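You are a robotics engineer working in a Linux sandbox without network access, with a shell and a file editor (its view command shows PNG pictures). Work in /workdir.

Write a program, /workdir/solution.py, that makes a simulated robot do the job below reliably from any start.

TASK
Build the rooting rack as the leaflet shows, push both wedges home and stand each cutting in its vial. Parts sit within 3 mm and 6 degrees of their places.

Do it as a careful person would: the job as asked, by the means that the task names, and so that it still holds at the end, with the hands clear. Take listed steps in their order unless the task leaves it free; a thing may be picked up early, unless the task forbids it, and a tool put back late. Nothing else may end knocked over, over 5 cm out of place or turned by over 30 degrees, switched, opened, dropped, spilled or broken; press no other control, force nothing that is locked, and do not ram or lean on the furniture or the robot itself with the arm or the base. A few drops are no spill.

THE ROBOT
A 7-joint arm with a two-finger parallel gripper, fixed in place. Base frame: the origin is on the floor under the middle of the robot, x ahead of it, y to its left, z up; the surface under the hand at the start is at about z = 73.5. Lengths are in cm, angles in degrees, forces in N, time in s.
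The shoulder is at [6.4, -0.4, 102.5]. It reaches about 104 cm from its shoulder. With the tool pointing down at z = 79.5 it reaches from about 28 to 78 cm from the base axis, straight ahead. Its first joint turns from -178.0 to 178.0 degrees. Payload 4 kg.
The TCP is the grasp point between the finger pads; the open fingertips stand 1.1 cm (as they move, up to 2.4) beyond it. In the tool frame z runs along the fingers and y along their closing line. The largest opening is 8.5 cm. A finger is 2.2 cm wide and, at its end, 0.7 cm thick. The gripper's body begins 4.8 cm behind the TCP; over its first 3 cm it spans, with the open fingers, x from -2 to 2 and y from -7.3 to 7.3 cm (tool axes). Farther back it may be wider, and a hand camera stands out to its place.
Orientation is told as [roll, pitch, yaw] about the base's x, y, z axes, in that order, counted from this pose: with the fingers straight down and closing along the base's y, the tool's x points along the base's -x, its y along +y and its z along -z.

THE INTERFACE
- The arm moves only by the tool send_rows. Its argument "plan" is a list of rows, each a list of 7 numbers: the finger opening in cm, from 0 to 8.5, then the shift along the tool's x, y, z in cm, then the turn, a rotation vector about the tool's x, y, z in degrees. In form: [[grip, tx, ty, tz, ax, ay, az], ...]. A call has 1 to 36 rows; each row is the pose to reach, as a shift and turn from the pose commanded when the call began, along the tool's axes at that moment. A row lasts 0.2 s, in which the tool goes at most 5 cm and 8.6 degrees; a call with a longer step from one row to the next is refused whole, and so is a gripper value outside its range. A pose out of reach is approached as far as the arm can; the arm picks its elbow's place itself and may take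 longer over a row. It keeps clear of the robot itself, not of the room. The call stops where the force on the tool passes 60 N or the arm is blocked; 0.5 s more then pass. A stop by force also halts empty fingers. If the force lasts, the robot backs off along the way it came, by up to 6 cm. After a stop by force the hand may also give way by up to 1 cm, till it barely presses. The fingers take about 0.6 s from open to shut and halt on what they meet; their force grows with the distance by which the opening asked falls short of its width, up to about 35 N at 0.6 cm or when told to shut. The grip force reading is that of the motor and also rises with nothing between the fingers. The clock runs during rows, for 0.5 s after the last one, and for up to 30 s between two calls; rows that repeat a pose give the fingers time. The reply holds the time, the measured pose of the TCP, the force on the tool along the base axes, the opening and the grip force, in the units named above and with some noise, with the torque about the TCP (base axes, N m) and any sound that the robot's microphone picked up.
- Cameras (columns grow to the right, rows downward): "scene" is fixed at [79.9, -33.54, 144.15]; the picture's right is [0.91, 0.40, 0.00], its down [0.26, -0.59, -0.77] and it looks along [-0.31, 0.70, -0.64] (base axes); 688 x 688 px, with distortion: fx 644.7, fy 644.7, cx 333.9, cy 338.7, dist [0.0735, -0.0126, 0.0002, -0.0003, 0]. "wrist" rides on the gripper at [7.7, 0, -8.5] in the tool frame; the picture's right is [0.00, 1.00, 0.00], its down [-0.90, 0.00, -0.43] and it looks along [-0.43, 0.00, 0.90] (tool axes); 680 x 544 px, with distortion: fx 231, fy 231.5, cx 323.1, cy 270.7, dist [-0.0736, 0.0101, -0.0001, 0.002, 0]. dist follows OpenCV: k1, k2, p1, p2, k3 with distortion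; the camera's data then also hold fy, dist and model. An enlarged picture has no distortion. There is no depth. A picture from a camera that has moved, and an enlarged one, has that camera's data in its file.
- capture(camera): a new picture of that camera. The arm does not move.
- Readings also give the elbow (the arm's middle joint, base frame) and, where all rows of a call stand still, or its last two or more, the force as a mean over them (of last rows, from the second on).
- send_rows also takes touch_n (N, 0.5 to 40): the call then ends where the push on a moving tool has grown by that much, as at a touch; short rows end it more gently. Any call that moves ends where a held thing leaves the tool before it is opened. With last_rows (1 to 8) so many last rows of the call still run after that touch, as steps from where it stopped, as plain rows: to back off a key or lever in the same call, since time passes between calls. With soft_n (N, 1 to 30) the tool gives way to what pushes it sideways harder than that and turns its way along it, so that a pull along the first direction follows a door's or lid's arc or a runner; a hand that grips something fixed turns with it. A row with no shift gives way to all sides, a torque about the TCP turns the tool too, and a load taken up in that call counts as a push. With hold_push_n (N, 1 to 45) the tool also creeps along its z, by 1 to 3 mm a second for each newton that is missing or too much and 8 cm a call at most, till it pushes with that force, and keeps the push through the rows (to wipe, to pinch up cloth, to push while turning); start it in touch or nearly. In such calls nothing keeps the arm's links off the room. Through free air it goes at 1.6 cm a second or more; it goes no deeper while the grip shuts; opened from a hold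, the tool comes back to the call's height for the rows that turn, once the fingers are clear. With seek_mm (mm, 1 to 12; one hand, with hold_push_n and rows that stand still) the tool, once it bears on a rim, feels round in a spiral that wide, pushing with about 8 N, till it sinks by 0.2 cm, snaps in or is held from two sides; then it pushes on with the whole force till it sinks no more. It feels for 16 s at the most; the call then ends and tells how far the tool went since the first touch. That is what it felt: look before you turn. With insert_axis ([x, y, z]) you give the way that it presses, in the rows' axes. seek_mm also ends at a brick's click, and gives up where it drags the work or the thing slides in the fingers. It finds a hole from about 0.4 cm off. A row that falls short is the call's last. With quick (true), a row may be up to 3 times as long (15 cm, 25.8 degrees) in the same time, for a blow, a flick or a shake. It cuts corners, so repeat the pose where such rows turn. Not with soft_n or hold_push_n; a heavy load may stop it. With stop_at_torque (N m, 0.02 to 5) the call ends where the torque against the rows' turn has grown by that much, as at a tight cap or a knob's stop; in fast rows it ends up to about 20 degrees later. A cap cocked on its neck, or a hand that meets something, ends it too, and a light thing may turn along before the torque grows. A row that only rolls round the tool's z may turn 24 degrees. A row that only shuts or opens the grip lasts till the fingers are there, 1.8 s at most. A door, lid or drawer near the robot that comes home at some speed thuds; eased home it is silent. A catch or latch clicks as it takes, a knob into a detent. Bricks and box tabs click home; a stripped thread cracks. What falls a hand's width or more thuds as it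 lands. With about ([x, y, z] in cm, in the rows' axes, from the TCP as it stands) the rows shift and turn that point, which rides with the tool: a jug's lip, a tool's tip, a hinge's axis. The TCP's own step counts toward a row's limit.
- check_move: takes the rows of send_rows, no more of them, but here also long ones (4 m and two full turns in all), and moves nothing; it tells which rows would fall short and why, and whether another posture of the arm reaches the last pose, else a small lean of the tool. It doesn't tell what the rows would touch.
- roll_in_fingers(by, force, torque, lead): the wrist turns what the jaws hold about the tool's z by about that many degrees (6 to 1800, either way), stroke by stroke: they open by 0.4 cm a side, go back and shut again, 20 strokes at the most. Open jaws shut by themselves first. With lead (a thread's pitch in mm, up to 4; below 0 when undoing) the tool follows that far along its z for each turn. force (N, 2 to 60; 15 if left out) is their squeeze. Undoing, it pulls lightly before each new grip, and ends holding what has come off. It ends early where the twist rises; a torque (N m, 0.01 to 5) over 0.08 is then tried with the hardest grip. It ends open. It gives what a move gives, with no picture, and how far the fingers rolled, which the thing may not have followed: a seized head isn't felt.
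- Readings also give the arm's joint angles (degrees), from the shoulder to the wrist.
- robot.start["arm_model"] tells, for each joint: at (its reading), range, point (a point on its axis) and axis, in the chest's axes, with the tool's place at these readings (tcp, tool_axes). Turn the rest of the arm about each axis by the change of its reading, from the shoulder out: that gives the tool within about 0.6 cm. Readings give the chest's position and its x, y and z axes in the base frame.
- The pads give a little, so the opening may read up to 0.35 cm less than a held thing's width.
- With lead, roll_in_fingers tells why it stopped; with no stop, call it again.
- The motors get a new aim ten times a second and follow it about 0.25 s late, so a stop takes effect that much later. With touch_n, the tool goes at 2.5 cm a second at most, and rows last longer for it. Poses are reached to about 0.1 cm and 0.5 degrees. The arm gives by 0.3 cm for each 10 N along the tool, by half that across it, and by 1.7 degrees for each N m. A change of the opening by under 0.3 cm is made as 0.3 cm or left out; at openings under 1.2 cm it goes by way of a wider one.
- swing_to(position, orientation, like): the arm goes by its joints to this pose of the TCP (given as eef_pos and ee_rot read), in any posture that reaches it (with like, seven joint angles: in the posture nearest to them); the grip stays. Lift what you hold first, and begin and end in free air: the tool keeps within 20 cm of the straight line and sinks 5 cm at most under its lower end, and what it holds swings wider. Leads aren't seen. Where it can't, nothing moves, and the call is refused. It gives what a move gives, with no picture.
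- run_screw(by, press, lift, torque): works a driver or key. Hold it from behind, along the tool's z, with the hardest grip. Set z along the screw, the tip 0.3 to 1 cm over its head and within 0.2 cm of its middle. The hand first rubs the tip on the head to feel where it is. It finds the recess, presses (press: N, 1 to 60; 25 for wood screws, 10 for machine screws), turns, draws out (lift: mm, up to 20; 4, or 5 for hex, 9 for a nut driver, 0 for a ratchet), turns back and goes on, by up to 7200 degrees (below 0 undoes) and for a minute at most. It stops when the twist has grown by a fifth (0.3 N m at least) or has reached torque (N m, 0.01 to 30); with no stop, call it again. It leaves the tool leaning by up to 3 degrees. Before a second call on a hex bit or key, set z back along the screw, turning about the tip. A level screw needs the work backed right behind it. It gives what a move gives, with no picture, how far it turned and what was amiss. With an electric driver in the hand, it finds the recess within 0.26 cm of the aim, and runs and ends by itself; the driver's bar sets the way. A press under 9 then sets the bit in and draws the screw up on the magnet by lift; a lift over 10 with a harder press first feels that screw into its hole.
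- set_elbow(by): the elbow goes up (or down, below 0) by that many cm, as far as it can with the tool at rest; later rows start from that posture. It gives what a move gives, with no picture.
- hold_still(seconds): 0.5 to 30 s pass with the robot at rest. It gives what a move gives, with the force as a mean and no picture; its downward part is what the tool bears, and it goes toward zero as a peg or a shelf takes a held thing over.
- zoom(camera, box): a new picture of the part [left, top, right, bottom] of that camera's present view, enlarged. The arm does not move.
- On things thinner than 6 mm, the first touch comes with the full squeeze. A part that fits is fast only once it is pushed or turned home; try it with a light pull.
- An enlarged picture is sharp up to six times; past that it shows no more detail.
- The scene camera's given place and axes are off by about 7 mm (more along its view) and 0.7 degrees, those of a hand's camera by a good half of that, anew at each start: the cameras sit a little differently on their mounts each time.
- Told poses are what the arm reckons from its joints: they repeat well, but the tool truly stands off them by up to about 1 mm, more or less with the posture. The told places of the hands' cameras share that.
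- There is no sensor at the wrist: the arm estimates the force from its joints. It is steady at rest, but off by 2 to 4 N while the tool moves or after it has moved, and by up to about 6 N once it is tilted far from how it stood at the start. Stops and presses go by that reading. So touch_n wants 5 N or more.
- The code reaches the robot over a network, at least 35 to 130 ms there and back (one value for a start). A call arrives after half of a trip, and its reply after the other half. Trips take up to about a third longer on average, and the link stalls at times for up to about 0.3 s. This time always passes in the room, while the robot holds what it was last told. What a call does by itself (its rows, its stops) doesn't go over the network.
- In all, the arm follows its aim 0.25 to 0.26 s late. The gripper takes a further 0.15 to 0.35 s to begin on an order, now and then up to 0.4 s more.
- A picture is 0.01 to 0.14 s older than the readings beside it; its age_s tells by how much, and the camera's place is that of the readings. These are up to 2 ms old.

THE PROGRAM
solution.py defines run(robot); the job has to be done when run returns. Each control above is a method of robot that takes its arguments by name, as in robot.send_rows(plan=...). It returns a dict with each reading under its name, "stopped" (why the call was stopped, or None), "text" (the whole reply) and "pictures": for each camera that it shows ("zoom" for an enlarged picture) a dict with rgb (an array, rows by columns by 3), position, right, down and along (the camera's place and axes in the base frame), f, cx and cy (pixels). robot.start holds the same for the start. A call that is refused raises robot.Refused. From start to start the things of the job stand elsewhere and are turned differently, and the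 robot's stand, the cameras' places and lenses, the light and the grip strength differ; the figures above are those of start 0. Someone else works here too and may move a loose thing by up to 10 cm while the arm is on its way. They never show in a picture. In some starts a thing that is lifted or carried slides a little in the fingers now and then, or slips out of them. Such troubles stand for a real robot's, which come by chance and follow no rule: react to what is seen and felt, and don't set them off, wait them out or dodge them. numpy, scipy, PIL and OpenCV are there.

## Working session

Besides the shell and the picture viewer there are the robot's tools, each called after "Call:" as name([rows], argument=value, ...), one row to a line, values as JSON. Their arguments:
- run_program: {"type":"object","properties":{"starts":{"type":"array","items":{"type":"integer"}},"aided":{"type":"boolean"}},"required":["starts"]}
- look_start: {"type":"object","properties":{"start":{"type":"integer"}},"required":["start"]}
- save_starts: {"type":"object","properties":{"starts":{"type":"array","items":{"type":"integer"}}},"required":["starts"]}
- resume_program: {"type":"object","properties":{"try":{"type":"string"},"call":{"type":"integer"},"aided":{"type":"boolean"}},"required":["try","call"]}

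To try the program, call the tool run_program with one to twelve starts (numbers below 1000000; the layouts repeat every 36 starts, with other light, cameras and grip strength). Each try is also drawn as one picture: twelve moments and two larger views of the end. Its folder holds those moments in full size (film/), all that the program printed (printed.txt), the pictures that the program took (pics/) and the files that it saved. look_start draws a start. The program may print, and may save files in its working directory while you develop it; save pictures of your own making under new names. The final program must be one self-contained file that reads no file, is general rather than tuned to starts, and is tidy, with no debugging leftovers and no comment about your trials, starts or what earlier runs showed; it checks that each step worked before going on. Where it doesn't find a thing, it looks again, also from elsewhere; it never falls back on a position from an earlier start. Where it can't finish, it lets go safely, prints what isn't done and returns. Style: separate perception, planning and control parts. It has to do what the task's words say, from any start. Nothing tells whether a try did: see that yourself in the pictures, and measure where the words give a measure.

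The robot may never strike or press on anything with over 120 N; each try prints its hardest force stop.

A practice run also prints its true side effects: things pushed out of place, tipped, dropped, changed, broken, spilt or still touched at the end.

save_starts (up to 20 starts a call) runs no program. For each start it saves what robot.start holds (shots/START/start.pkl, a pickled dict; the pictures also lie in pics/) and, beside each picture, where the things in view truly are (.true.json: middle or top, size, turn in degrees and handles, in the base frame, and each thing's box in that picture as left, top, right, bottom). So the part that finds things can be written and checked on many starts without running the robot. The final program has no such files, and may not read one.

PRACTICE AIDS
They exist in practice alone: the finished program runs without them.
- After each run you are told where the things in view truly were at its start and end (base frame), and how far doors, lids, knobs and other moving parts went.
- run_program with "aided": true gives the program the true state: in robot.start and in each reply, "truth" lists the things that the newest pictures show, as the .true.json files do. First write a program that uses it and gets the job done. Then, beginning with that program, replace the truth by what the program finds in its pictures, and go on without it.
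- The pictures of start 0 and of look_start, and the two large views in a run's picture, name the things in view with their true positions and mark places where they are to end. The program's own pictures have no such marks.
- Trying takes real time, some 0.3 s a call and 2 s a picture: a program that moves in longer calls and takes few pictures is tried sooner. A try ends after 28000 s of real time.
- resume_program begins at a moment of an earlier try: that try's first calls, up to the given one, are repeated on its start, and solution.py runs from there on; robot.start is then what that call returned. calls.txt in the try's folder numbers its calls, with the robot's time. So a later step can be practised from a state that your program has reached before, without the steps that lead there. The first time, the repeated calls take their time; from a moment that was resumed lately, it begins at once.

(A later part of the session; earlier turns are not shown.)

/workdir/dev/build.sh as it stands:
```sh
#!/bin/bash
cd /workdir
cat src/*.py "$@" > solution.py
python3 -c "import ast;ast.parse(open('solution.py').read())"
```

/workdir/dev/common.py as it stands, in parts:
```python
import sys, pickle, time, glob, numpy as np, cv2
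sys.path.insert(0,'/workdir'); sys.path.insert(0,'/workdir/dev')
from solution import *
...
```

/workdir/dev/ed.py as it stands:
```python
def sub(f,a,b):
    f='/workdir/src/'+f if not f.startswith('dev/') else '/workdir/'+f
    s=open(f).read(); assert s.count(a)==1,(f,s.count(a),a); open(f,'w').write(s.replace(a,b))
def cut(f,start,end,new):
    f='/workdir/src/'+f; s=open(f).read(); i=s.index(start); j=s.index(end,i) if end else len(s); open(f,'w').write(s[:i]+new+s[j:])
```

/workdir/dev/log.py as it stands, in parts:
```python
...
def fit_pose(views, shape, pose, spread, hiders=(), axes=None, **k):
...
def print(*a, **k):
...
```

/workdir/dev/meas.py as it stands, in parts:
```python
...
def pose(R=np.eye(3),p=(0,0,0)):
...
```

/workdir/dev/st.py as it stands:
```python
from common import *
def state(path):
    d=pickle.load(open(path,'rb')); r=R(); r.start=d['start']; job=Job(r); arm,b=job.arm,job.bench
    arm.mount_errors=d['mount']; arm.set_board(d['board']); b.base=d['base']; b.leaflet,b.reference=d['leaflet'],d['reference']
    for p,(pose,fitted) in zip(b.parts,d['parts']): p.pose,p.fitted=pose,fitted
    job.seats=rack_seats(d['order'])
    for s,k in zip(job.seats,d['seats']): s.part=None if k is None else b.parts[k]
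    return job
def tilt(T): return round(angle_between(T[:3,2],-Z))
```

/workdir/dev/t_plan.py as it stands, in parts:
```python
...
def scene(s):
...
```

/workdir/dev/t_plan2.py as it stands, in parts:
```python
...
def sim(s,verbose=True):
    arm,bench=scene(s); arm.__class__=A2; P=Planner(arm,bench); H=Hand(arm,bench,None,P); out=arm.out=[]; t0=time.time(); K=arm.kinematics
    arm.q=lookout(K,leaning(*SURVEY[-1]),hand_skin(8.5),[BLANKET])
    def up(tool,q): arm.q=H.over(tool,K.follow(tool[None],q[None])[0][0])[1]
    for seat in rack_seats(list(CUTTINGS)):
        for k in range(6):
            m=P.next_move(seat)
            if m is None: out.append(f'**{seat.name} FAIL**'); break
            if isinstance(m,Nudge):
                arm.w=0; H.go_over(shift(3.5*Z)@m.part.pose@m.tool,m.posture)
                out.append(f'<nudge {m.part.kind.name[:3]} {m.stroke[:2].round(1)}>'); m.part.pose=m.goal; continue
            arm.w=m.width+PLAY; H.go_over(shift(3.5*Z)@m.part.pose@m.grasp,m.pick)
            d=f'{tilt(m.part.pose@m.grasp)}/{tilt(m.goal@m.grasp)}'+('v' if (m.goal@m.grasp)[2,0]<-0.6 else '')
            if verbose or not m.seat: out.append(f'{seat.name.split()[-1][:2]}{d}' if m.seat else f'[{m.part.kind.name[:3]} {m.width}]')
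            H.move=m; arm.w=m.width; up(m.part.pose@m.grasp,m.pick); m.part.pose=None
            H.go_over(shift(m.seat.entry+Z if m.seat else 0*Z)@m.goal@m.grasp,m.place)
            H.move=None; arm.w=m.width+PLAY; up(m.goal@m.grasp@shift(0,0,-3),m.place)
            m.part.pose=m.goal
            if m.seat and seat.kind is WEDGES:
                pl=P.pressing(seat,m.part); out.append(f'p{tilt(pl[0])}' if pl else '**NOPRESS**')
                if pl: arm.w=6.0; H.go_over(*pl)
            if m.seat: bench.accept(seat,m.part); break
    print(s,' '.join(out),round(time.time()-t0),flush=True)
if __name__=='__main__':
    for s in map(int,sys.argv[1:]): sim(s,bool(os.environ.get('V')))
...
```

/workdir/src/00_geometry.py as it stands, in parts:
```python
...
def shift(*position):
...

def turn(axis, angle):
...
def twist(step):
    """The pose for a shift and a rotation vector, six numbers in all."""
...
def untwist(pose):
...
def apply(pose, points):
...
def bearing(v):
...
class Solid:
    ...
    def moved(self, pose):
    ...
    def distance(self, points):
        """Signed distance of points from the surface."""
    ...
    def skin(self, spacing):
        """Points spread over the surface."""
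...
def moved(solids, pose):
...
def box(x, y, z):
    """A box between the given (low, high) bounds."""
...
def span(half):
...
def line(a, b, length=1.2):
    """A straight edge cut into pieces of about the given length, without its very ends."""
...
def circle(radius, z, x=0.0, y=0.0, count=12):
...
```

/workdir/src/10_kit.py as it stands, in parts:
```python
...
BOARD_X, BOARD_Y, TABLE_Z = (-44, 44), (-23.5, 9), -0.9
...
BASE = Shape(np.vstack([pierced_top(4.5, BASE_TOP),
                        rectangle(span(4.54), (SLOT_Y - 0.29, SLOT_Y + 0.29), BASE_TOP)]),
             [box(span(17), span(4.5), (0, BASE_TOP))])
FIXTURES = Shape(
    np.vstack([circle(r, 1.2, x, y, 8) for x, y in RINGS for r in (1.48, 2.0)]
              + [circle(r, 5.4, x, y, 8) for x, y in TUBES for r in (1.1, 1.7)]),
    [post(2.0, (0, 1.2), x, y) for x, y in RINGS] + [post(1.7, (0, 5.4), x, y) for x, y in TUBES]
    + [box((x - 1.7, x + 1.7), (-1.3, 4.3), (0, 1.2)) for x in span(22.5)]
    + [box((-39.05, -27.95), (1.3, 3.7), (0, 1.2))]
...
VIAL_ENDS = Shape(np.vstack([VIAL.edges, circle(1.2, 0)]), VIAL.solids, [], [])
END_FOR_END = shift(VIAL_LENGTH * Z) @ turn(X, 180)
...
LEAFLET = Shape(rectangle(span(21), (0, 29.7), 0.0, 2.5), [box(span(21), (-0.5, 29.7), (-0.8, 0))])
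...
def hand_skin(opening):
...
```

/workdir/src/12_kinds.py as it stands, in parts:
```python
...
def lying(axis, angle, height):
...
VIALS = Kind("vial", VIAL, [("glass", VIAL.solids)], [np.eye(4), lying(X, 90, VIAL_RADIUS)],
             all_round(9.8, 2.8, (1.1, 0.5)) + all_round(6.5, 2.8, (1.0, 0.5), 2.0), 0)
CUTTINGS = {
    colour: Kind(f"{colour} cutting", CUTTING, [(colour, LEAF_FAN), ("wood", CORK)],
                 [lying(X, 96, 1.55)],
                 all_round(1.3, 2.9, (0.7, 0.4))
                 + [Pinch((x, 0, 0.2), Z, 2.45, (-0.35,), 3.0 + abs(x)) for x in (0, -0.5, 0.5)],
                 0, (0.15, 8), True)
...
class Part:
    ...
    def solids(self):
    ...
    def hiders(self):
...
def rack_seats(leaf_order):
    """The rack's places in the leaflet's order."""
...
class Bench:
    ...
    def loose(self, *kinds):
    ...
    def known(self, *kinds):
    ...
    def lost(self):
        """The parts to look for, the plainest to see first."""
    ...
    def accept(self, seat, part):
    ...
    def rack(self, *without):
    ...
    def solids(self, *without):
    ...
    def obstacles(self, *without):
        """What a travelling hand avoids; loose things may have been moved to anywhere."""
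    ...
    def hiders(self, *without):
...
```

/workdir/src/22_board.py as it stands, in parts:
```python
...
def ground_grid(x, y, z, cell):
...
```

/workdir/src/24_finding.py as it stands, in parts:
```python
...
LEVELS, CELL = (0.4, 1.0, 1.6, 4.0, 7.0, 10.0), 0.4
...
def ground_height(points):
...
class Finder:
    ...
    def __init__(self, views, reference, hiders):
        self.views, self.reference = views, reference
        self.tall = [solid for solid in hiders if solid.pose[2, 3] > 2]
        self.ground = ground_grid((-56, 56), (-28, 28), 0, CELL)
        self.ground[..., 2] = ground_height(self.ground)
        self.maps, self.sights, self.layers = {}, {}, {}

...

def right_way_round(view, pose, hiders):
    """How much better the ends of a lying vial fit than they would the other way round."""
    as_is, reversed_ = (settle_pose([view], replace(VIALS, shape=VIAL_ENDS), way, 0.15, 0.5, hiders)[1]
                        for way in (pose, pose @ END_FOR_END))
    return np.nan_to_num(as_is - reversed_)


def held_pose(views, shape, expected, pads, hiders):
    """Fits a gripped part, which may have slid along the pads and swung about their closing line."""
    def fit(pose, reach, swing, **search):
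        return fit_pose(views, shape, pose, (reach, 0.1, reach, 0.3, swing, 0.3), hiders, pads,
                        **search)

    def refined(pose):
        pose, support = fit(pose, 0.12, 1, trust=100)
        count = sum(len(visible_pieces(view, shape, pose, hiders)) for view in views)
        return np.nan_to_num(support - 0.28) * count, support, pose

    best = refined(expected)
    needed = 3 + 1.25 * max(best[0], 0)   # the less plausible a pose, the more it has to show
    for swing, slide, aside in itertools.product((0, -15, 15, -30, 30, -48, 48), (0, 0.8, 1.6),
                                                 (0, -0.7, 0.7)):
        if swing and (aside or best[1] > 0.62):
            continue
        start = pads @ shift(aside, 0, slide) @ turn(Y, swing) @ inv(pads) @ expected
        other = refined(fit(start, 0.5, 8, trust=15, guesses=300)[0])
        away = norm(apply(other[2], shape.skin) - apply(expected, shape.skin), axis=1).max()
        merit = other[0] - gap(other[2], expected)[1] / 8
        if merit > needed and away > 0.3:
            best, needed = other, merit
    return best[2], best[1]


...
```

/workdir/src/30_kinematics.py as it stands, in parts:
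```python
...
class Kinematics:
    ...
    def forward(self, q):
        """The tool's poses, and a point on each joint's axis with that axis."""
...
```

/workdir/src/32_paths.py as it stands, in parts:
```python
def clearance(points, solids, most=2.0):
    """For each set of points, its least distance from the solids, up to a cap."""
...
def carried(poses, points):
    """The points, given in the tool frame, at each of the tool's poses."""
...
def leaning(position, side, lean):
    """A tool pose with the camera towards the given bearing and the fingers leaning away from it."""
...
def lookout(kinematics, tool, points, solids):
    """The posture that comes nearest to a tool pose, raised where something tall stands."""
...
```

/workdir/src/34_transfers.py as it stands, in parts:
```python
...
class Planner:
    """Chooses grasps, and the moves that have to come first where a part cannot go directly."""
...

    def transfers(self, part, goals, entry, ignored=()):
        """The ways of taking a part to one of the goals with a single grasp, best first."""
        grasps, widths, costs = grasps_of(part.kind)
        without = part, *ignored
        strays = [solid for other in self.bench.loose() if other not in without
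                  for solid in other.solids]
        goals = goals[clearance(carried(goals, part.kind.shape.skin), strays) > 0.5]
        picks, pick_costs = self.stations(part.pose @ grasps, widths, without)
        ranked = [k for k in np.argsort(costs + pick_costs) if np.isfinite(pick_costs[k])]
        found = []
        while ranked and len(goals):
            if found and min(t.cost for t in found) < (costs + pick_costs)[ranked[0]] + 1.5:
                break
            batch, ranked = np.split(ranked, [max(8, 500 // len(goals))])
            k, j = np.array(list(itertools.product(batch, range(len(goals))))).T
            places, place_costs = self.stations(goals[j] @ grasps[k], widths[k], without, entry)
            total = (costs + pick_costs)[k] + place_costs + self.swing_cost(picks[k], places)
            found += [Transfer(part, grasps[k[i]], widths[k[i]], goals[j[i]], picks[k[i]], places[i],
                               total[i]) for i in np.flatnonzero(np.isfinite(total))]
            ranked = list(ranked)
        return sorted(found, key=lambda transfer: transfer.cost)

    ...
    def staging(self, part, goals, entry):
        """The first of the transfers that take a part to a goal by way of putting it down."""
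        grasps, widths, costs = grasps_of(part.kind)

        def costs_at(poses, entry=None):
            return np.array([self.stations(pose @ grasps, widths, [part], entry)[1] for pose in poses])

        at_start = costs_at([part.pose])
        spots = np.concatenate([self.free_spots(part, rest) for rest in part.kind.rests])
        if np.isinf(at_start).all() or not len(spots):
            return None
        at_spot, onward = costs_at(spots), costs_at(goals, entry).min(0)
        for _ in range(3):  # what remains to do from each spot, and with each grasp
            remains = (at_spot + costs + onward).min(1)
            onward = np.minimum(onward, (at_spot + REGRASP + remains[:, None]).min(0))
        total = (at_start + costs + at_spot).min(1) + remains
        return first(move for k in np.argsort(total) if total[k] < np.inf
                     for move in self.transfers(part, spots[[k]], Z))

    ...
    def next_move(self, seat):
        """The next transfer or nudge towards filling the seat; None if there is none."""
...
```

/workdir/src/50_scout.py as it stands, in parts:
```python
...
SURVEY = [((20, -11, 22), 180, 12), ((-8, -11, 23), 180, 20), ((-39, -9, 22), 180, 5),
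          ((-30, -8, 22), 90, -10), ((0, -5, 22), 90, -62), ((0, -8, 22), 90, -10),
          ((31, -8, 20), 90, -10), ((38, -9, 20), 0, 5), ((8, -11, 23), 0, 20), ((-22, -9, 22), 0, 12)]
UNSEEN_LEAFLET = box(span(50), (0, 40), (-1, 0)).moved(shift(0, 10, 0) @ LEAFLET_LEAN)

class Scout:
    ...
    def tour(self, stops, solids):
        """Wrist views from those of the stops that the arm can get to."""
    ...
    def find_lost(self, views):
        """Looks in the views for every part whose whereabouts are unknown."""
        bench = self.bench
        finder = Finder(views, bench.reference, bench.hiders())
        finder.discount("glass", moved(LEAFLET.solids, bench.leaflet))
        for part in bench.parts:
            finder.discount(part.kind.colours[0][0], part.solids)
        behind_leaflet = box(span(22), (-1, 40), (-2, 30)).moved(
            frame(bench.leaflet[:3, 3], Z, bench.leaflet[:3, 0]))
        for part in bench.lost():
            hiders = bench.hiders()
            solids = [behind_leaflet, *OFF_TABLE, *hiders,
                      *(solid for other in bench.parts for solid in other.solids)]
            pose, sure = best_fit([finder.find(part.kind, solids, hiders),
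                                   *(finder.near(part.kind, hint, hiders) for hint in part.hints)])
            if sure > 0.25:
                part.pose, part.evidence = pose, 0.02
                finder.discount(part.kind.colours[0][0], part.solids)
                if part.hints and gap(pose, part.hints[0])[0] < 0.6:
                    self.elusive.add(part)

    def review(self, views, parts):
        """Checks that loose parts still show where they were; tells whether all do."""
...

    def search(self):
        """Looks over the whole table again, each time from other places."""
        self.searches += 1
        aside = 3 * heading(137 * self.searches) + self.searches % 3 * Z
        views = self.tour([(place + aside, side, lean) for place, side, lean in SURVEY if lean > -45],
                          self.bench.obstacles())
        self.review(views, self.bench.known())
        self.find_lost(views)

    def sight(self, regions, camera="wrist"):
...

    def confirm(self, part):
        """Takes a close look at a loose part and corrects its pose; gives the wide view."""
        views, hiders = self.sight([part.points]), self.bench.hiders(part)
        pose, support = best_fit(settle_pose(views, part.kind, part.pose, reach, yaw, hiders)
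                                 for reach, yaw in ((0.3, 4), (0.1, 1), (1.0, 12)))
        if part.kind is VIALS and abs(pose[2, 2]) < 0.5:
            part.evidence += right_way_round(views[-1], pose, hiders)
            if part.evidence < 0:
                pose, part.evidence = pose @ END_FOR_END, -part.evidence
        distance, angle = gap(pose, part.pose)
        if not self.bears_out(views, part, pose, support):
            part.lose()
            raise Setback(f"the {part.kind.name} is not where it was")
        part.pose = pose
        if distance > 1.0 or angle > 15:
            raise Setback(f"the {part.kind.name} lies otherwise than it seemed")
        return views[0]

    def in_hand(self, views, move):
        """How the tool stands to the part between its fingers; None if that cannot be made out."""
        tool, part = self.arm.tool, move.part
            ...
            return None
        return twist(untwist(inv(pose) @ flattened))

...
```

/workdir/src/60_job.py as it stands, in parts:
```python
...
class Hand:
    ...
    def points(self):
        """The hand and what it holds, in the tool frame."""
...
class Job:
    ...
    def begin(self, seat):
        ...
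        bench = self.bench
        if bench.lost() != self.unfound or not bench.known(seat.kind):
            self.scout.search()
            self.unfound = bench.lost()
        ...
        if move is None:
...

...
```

```bash
cd /workdir; python3 - <<'E'
import sys; sys.path.insert(0,'/workdir/dev')
from ed import *
cut('24_finding.py','def right_way_round(','def held_pose(','''def right_way_round(views, pose, hiders):
    """How much better the ends of a vial fit than they would the other way round."""
    as_is, reversed_ = (
        fit_pose(views, VIAL_ENDS, way, (0.08, 0.08, 0.15, 0.4, 0.4, 0), hiders, way @ shift(5.5 * Z))[1]
        for way in (pose, pose @ END_FOR_END))
    return np.nan_to_num(as_is - reversed_)


''')
sub('50_scout.py','part.pose, part.evidence = pose, 0.02','part.pose, part.evidence = pose, 0.02 if abs(pose[2, 2]) < 0.5 else 1.0')
sub('50_scout.py','''        if part.kind is VIALS and abs(pose[2, 2]) < 0.5:
            part.evidence += right_way_round(views[-1], pose, hiders)
            if part.evidence < 0:
                pose, part.evidence = pose @ END_FOR_END, -part.evidence
''','''        pose = self.mouth_known(views[1:], part, pose)
''')
sub('50_scout.py','''    def confirm(self, part):''','''    def mouth_known(self, views, part, pose):
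        """The pose, but end for end if more has spoken for that in a vial that was found lying."""
        if part.kind is VIALS and part.evidence < 0.5:
            part.evidence += right_way_round(views, pose, self.bench.hiders(part))
            if part.evidence < 0:
                pose, part.evidence = pose @ END_FOR_END, -part.evidence
        return pose

    def confirm(self, part):''')
sub('50_scout.py','return twist(untwist(inv(pose) @ flattened))','return twist(untwist(inv(self.mouth_known(views[1:], part, pose)) @ flattened))')
sub('24_finding.py','ground_grid((-56, 56), (-28, 28), 0, CELL)','ground_grid((-56, 56), (-28, 36), 0, CELL)')
sub('50_scout.py','''UNSEEN_LEAFLET =''','''FAR_SIDE = [((x, 8, 22), 90, -25) for x in span(34)]
UNSEEN_LEAFLET =''')
sub('50_scout.py','''        views = self.tour([(place + aside, side, lean) for place, side, lean in SURVEY if lean > -45],
                          self.bench.obstacles())
        self.review(views, self.bench.known())
        self.find_lost(views)
''','''        stops = [stop for stop in SURVEY if stop[2] > -45] + (FAR_SIDE if is_repeat else [])
        views = self.tour([(place + aside, *stance) for place, *stance in stops], self.bench.obstacles())
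        self.review(views, self.bench.known())
        self.find_lost(views)
''')
sub('50_scout.py','''    def search(self):
        """Looks over the whole table again, each time from other places."""''','''    def search(self, is_repeat):
        """Looks over the table again, each time from other places, and farther after a failure."""''')
sub('60_job.py','self.scout.search()','self.scout.search(is_repeat=bench.lost() == self.unfound)')
E
dev/build.sh; cat > dev/t_x.py <<'E'
from st import *
for path,name in (('runs/050_start8/state124.pkl',None),('runs/050_start14/state469.pkl',None)):
    job=state(path); P=job.planner; seat=next(s for s in job.seats if not s.part); t=time.time()
    for k in range(5):
        m=P.next_move(seat)
        if m is None: print('NONE'); break
        print(seat.name,type(m).__name__,m.part.kind.name,m.part.pose[:3,3],m.goal[:3,3],getattr(m,'cost',0),getattr(m,'stroke',''),round(time.time()-t))
        m.part.pose=m.goal
        if getattr(m,'seat',None): break
K=job.arm.kinematics
for st in FAR_SIDE:
    q=lookout(K,leaning(*st),hand_skin(8.5),job.bench.obstacles()); T=K.forward(q[None])[0][0]; print(q.round(),T[:3,3],T[:3,2])
E
OMP_NUM_THREADS=1 dev/py dev/t_x.py
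```

```text
right cheek Transfer cheek [22.5   1.5   1.36] [ 36.29 -13.04   0.6 ] 6.11715991935128  6
right cheek Transfer green cutting [21.21 -3.59  1.43] [-13.82  -8.74   1.55] 3.33677698175666  7
right cheek Transfer cheek [ 36.29 -13.04   0.6 ] [13.8  0.   2. ] 7.0147858653338915  7
purple cutting Transfer purple cutting [37.89 -1.79  1.49] [ 40.   -13.49   1.55] 0.8364252572819795  12
purple cutting Transfer purple cutting [ 40.   -13.49   1.55] [-9.56  0.03 11.8 ] 4.753777797316172  12
[ 78.  42.   0.  65.  17.  53. -41.] [-34.   8.  22.] [ 0.    0.42 -0.91]
[  8.  46.   0.  58. -17.  57.  44.] [34.  8. 22.] [-0.    0.42 -0.91]
```

```bash
cd /workdir; python3 - <<'E'
import sys; sys.path.insert(0,'/workdir/dev')
from ed import *
sub('34_transfers.py','''    def transfers(self, part, goals, entry, ignored=()):''','''    def vacant(self, goals, part, *ignored):
        """Those of the goals at which the part would meet nothing loose."""
        strays = [solid for other in self.bench.loose() if other not in (part, *ignored)
                  for solid in other.solids]
        return goals[clearance(carried(goals, part.kind.shape.skin), strays) > 0.5]

    def transfers(self, part, goals, entry, ignored=()):''')
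sub('34_transfers.py','''        strays = [solid for other in self.bench.loose() if other not in without
                  for solid in other.solids]
        goals = goals[clearance(carried(goals, part.kind.shape.skin), strays) > 0.5]
        picks,''','''        goals = self.vacant(goals, *without)
        picks,''')
sub('34_transfers.py','''        at_start = costs_at([part.pose])
''','''        at_start, goals = costs_at([part.pose]), self.vacant(goals, part)
''')
sub('34_transfers.py','if np.isinf(at_start).all() or not len(spots):','if np.isinf(at_start).all() or not len(spots) or not len(goals):')
E
dev/build.sh; OMP_NUM_THREADS=1 dev/py dev/t_x.py; grep -l "PLAN nudge" runs/*/log.txt
```

```text
right cheek Nudge green cutting [21.21 -3.59  1.43] [19.25 -3.97  1.43] 0 [-2.26 -0.43  0.  ] 8
right cheek Nudge green cutting [19.25 -3.97  1.43] [20.4  -0.66  1.43] 0 [1.25 3.59 0.  ] 16
right cheek Transfer green cutting [20.4  -0.66  1.43] [-36.74 -13.82   1.55] 3.076943052735351  18
right cheek Transfer cheek [22.5   1.5   1.36] [13.8  0.   2. ] 0.06606224678289739  19
purple cutting Transfer purple cutting [37.89 -1.79  1.49] [ 40.   -13.49   1.55] 0.8364252572819795  14
purple cutting Transfer purple cutting [ 40.   -13.49   1.55] [-9.56  0.03 11.8 ] 4.753777797316172  14
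[ 78.  42.   0.  65.  17.  53. -41.] [-34.   8.  22.] [ 0.    0.42 -0.91]
[  8.  46.   0.  58. -17.  57.  44.] [34.  8. 22.] [-0.    0.42 -0.91]
runs/022_start19/log.txt
runs/023_start6/log.txt
runs/029_start0/log.txt
runs/029_start18/log.txt
runs/029_start2/log.txt
runs/029_start42/log.txt
runs/031_start0/log.txt
runs/031_start2/log.txt
runs/031_start42/log.txt
runs/047_start18/log.txt
runs/047_start2/log.txt
runs/047_start9/log.txt
runs/050_start18/log.txt
runs/050_start6/log.txt
```

```bash
cd /workdir; ls shots | tr '\n' ' '; cat > dev/t_x.py <<'E'
from t_plan import *
im=np.full((600,1200,3),255,np.uint8); px=lambda p:(int(600+p[0]*10),int(280-p[1]*10))
gaps=[]
for s in range(26):
    arm,b=scene(s)
    for p in b.parts[4:]:
        if p.pose is None: print(s,p.kind.name); continue
        col={'wedge':(0,0,0),'vial':(255,0,0)}.get(p.kind.name,(0,160,0))
        cv2.circle(im,px(apply(p.pose,(0,0,1))),4,col,-1)
        if p.kind.is_soft: cv2.line(im,px(apply(p.pose,(0,0,-5))),px(apply(p.pose,(0,0,7))),col)
        gaps.append(clearance(p.points[None],[x for x in b.solids(p) if x not in b.GROUND],5)[0])
    if s<3: print([(p.kind.name[:3],p.pose[2,:3].round(1).tolist()) for p in b.parts[4:]])
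for x in [*FIXTURES.solids,*BASE.solids,b.GROUND[0],*b.parts[3].solids]:
    cv2.polylines(im,[cv2.convexHull(np.int32([px(q) for q in x.skin(0.5)]))],True,(0,0,255))
cv2.imwrite('view/a.png',im); print(np.percentile(gaps,[0,5,10,25,50]))
E
OMP_NUM_THREADS=1 dev/py dev/t_x.py
```

```text
0 1 10 11 12 13 14 15 16 17 18 19 2 20 21 22 23 24 25 3 4 5 6 7 8 9 [('wed', [0.0, 0.0, 1.0]), ('wed', [0.0, 0.0, 1.0]), ('via', [0.0, 0.0, 1.0]), ('via', [0.0, 1.0, 0.0]), ('via', [0.0, 0.0, 1.0]), ('via', [0.0, 0.0, 1.0]), ('pur', [0.0, 1.0, -0.1]), ('gre', [0.0, 1.0, -0.1]), ('red', [0.0, 1.0, -0.1]), ('yel', [0.0, 1.0, -0.1])]
[('wed', [0.0, 0.0, 1.0]), ('wed', [0.0, 0.0, 1.0]), ('via', [0.0, 0.0, 1.0]), ('via', [0.0, 0.0, 1.0]), ('via', [0.0, 1.0, 0.0]), ('via', [0.0, 0.0, 1.0]), ('pur', [0.0, 1.0, -0.2]), ('gre', [0.0, 1.0, -0.3]), ('red', [0.0, 1.0, -0.1]), ('yel', [0.0, 1.0, -0.1])]
[('wed', [0.0, 0.0, 1.0]), ('wed', [0.0, 0.0, 1.0]), ('via', [0.0, 0.0, 1.0]), ('via', [0.0, 0.0, 1.0]), ('via', [0.0, 0.0, 1.0]), ('via', [0.0, 0.0, 1.0]), ('pur', [0.0, 1.0, 0.1]), ('gre', [0.0, 1.0, -0.2]), ('red', [0.0, 1.0, -0.1]), ('yel', [0.0, 0.9, -0.4])]
[0. 0. 0. 0. 1.]
```

View /workdir/view/a.png

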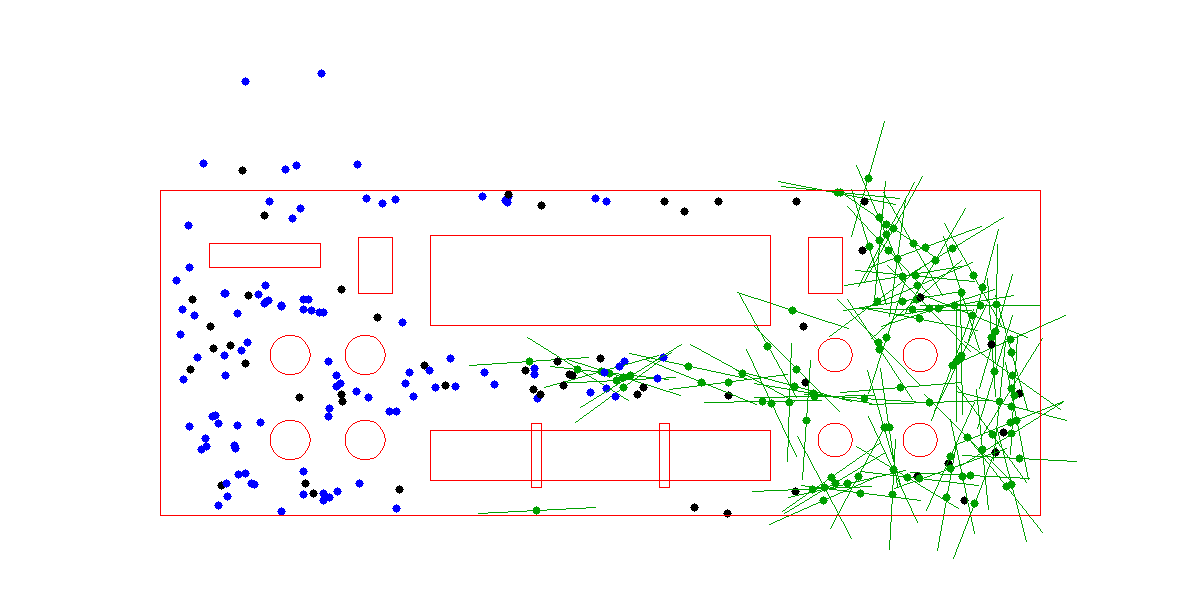

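```bash
cd /workdir; cat runs/04[0-9]_*/log.txt runs/050*/log.txt | grep PRINT | grep -v "calls\|Not done" | sed 's/^#[0-9]* PRINT [^:]*: //' | sed 's/purple \|green \|red \|yellow //' | cut -c1-70 | sort | uniq -c | sort -rn | head -30
cat > dev/t_rand.py <<'E'
import t_plan, t_plan2
from t_plan import *
real=t_plan.scene
POOL={}
for s in range(26):
    for p in real(s)[1].parts[4:]: POOL.setdefault(p.kind.name.split()[-1],[]).append(p.pose)
def rscene(seed):
    rng=np.random.default_rng(seed); arm,b=real(int(rng.integers(26)))
    for p in b.parts[4:]: p.pose=None
    for p in b.parts[:3:-1]:
        while True:
            L=POOL[p.kind.name.split()[-1]]; T=L[rng.integers(len(L))].copy(); c=T[:3,3].copy()
            lying=p.kind is VIALS and abs(T[2,2])<0.5
            if p.kind.is_soft: T=shift(*c[:2],0)@turn(Z,bearing(T[:3,2])-bearing(p.kind.rests[0][:3,2]))@p.kind.rests[0]; c=T[:3,3].copy()
            T=shift(c+np.r_[rng.normal(size=2)*(0.1 if lying else 1.5),0])@turn(Z,rng.normal()*(1 if lying else 25))@shift(-c)@T
            if (ground_height(apply(T,Z))<0)!=(ground_height(c)<0): continue
            p.pose=T; others=[x for x in [*FIXTURES.solids,*b.rack(),*moved(LEAFLET.solids,b.leaflet),*(x for o in b.parts if o is not p for x in o.solids)]]
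            pts=p.points; core=apply(T,np.vstack([x.skin(0.4) for x in p.kind.shape.solids[:4]]))
            if clearance(pts[None],others)[0]>-0.3 and clearance(core[None],others)[0]>0.15 and (p.kind is not VIALS or lying or box(BOARD_X,BOARD_Y,span(99)).distance(T[:3,3])<-1.4 or T[2,3]<-0.5): break
    return arm,b
t_plan2.scene=rscene
if __name__=='__main__':
    for s in range(*map(int,sys.argv[1:3])): t_plan2.sim(s,False)
E
sed -i "s/out.append(f'{seat.name.split()\[-1\]\[:2\]}{d}' if m.seat else f'\[{m.part.kind.name\[:3\]} {m.width}\]')/out.append(f'{seat.name.split()[-1][:2]}{d}' if m.seat else f'[{m.part.kind.name[:3]} {m.width}]')\n            if m.cost>8: out.append(f'!{m.part.kind.name[:3]}{m.cost:.0f}')/" dev/t_plan2.py
sed -i "s/            if m.seat: bench.accept(seat,m.part); break/            if m.seat: bench.accept(seat,m.part); break\n        else: out.append(f'**{seat.name} LOOP**')/; s/for k in range(6):/for k in range(8):/" dev/t_plan2.py
export OMP_NUM_THREADS=1 OPENBLAS_NUM_THREADS=1; (timeout 550 dev/py dev/t_rand.py 0 20 > /tmp/r0.txt 2>&1 &) ; timeout 550 dev/py dev/t_rand.py 20 40 > /tmp/r1.txt 2>&1; cat /tmp/r0.txt /tmp/r1.txt | sed 's/ p[0-9]* / /g; s/ p[0-9]* / /g' | cut -c1-250
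```

```text
     44 no cutting is to be had
     27 it stirin the fingers
     14 the cutting has slid in the fingers
      9 the wedge has slid in the fingers
      8 it slipped out of the fingers
      7 the vial would not go in
      7 the vial is not where it was
      4 the cutting cannot be made out in the fingers
      3 the vial has slid in the fingers
      3 the hand was held up
      3 the cutting is not where it was
      3 the cutting could not be fitted.
      2 the wedge does not sit in its place
      2 the vial lies otherwise than it seemed
      2 the top rail has slid in the fingers
      2 the cutting lies otherwise than it seemed
      2 the cutting does not sit in its place
      2 something close by is not where it was
      1 the wedge would not go in
      1 the wedge was not gripped
      1 the vial 2 could not be fitted.
      1 the right wedge could not be fitted.
      1 the right cheek could not be fitted.
      1 the cheek is not where it was
      1 the cheek has slid in the fingers
      1 the arm was stopped in row 2: the held thing left the tool; the comman
      1 no wedge is to be had
      1 no vial is to be had
      1 no room for the fingers at the cheek
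0 [red 2.45] [yel 2.9] 37
1 [via 2.8] [gre 2.45] [red 2.9] !yel8 32
2 [gre 2.45] 20
3 [gre 2.9] [pur 2.9] [red 2.9] 35
4 [via 2.8] [wed 2.0] !wed9 [wed 1.2] !wed9 54
5 [pur 2.9] [red 2.9] 34
6 [wed 4.4] [wed 2.0] !wed8 [wed 1.2] !wed9 [gre 2.9] [yel 2.9] 92
7 [wed 4.4] **right wedge FAIL** [gre 2.9] [red 2.45] [yel 2.9] 60
8 [pur 2.9] !gre8 [yel 2.9] 33
9 [gre 2.9] [red 2.45] [yel 2.9] 39
10 [pur 2.45] [gre 2.9] [red 2.9] !yel8 40
20 [via 2.8] [wed 4.4] !wed12 [wed 2.0] !wed9 [wed 1.2] !wed10 [gre 2.9] 78
21 <nudge wed [ 1.8 -5. ]> [via 2.8] [pur 2.9] [gre 2.9] [red 2.45] [yel 2.9] 109
22 [wed 1.2] [via 2.8] [gre 2.9] [red 2.9] [yel 2.45] 118
23 [wed 4.4] [via 2.8] [gre 2.45] [yel 2.9] 92
24 [pur 2.45] !gre8 [red 2.9] 31
25 [wed 4.4] [via 2.8] !pur9 [yel 2.45] 84
```

```bash
cd /workdir; cat > dev/t_x.py <<'E'
from t_rand import *
print([np.round(T[2,:3],1).tolist() for T in POOL['wedge'] if T[2,2]<0.9])
for s in (4,7):
    arm,b=rscene(s); P=Planner(arm,b); seats=rack_seats(list(CUTTINGS)); arm.reading={'joint angles':[0,0,0,0,0,0,0]}
    for seat,p in zip(seats[:4],b.parts[:4]): p.pose=seat.pose; b.accept(seat,p)
    print([(p.pose[:3,3].round(1),p.pose[2,:3].round(1),round(bearing(p.pose[:3,0]))) for p in b.parts[4:6]])
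    for seat in seats[4:6]:
        for k in range(5):
            m=P.next_move(seat)
            if m is None: print('none'); break
            print(s,seat.name,m.part.kind.name,m.part.pose[:3,3],m.part.pose[2,:3],'>',m.goal[:3,3],m.goal[2,:3],m.width,tilt(m.part.pose@m.grasp),tilt(m.goal@m.grasp),round(m.cost,1))
            m.part.pose=m.goal
            if m.seat: b.accept(seat,m.part); break
E
OMP_NUM_THREADS=1 timeout 500 dev/py dev/t_x.py
```

```text
[[0.0, 1.0, 0.0]]
[(array([-37.6,  -4.5,   0. ]), array([0., 0., 1.]), -112), (array([-36.3,  13.5,  -0.3]), array([0., 1., 0.]), -20)]
4 left wedge vial [-39.27  -0.79   0.  ] [0. 0. 1.] > [-40. -20.   0.] [0. 0. 1.] 2.8 0 0 0.2
4 left wedge wedge [-37.63  -4.46   0.  ] [0. 0. 1.] > [-15.7   0.    9. ] [0. 0. 1.] 1.2 10 10 4.2
4 right wedge wedge [-36.29  13.52  -0.3 ] [0. 1. 0.] > [-16.55 -13.68   2.2 ] [1. 0. 0.] 2.0 30 60 9.0
4 right wedge wedge [-16.55 -13.68   2.2 ] [1. 0. 0.] > [ 14.52 -18.     0.  ] [0. 0. 1.] 1.2 70 20 9.2
4 right wedge wedge [ 14.52 -18.     0.  ] [0. 0. 1.] > [15.7  0.   9. ] [0. 0. 1.] 1.2 0 0 0.9
[(array([-35.6,  11. ,  -0.3]), array([0., 1., 0.]), 51), (array([20.6, -8.2,  0. ]), array([0., 0., 1.]), -96)]
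7 left wedge wedge [20.62 -8.24  0.  ] [0. 0. 1.] > [-39.48 -20.     0.  ] [0. 0. 1.] 4.4 10 10 5.5
7 left wedge wedge [-39.48 -20.     0.  ] [0. 0. 1.] > [-15.7   0.    9. ] [0. 0. 1.] 1.2 0 0 0.2
none
```

```bash
cd /workdir; pkill -f t_rand; dev/build.sh dev/log.py; df -h /workdir | tail -1; du -sh runs
```

```text
/dev/vda        252G   12G   70G  14% /
9.9G	runs
```

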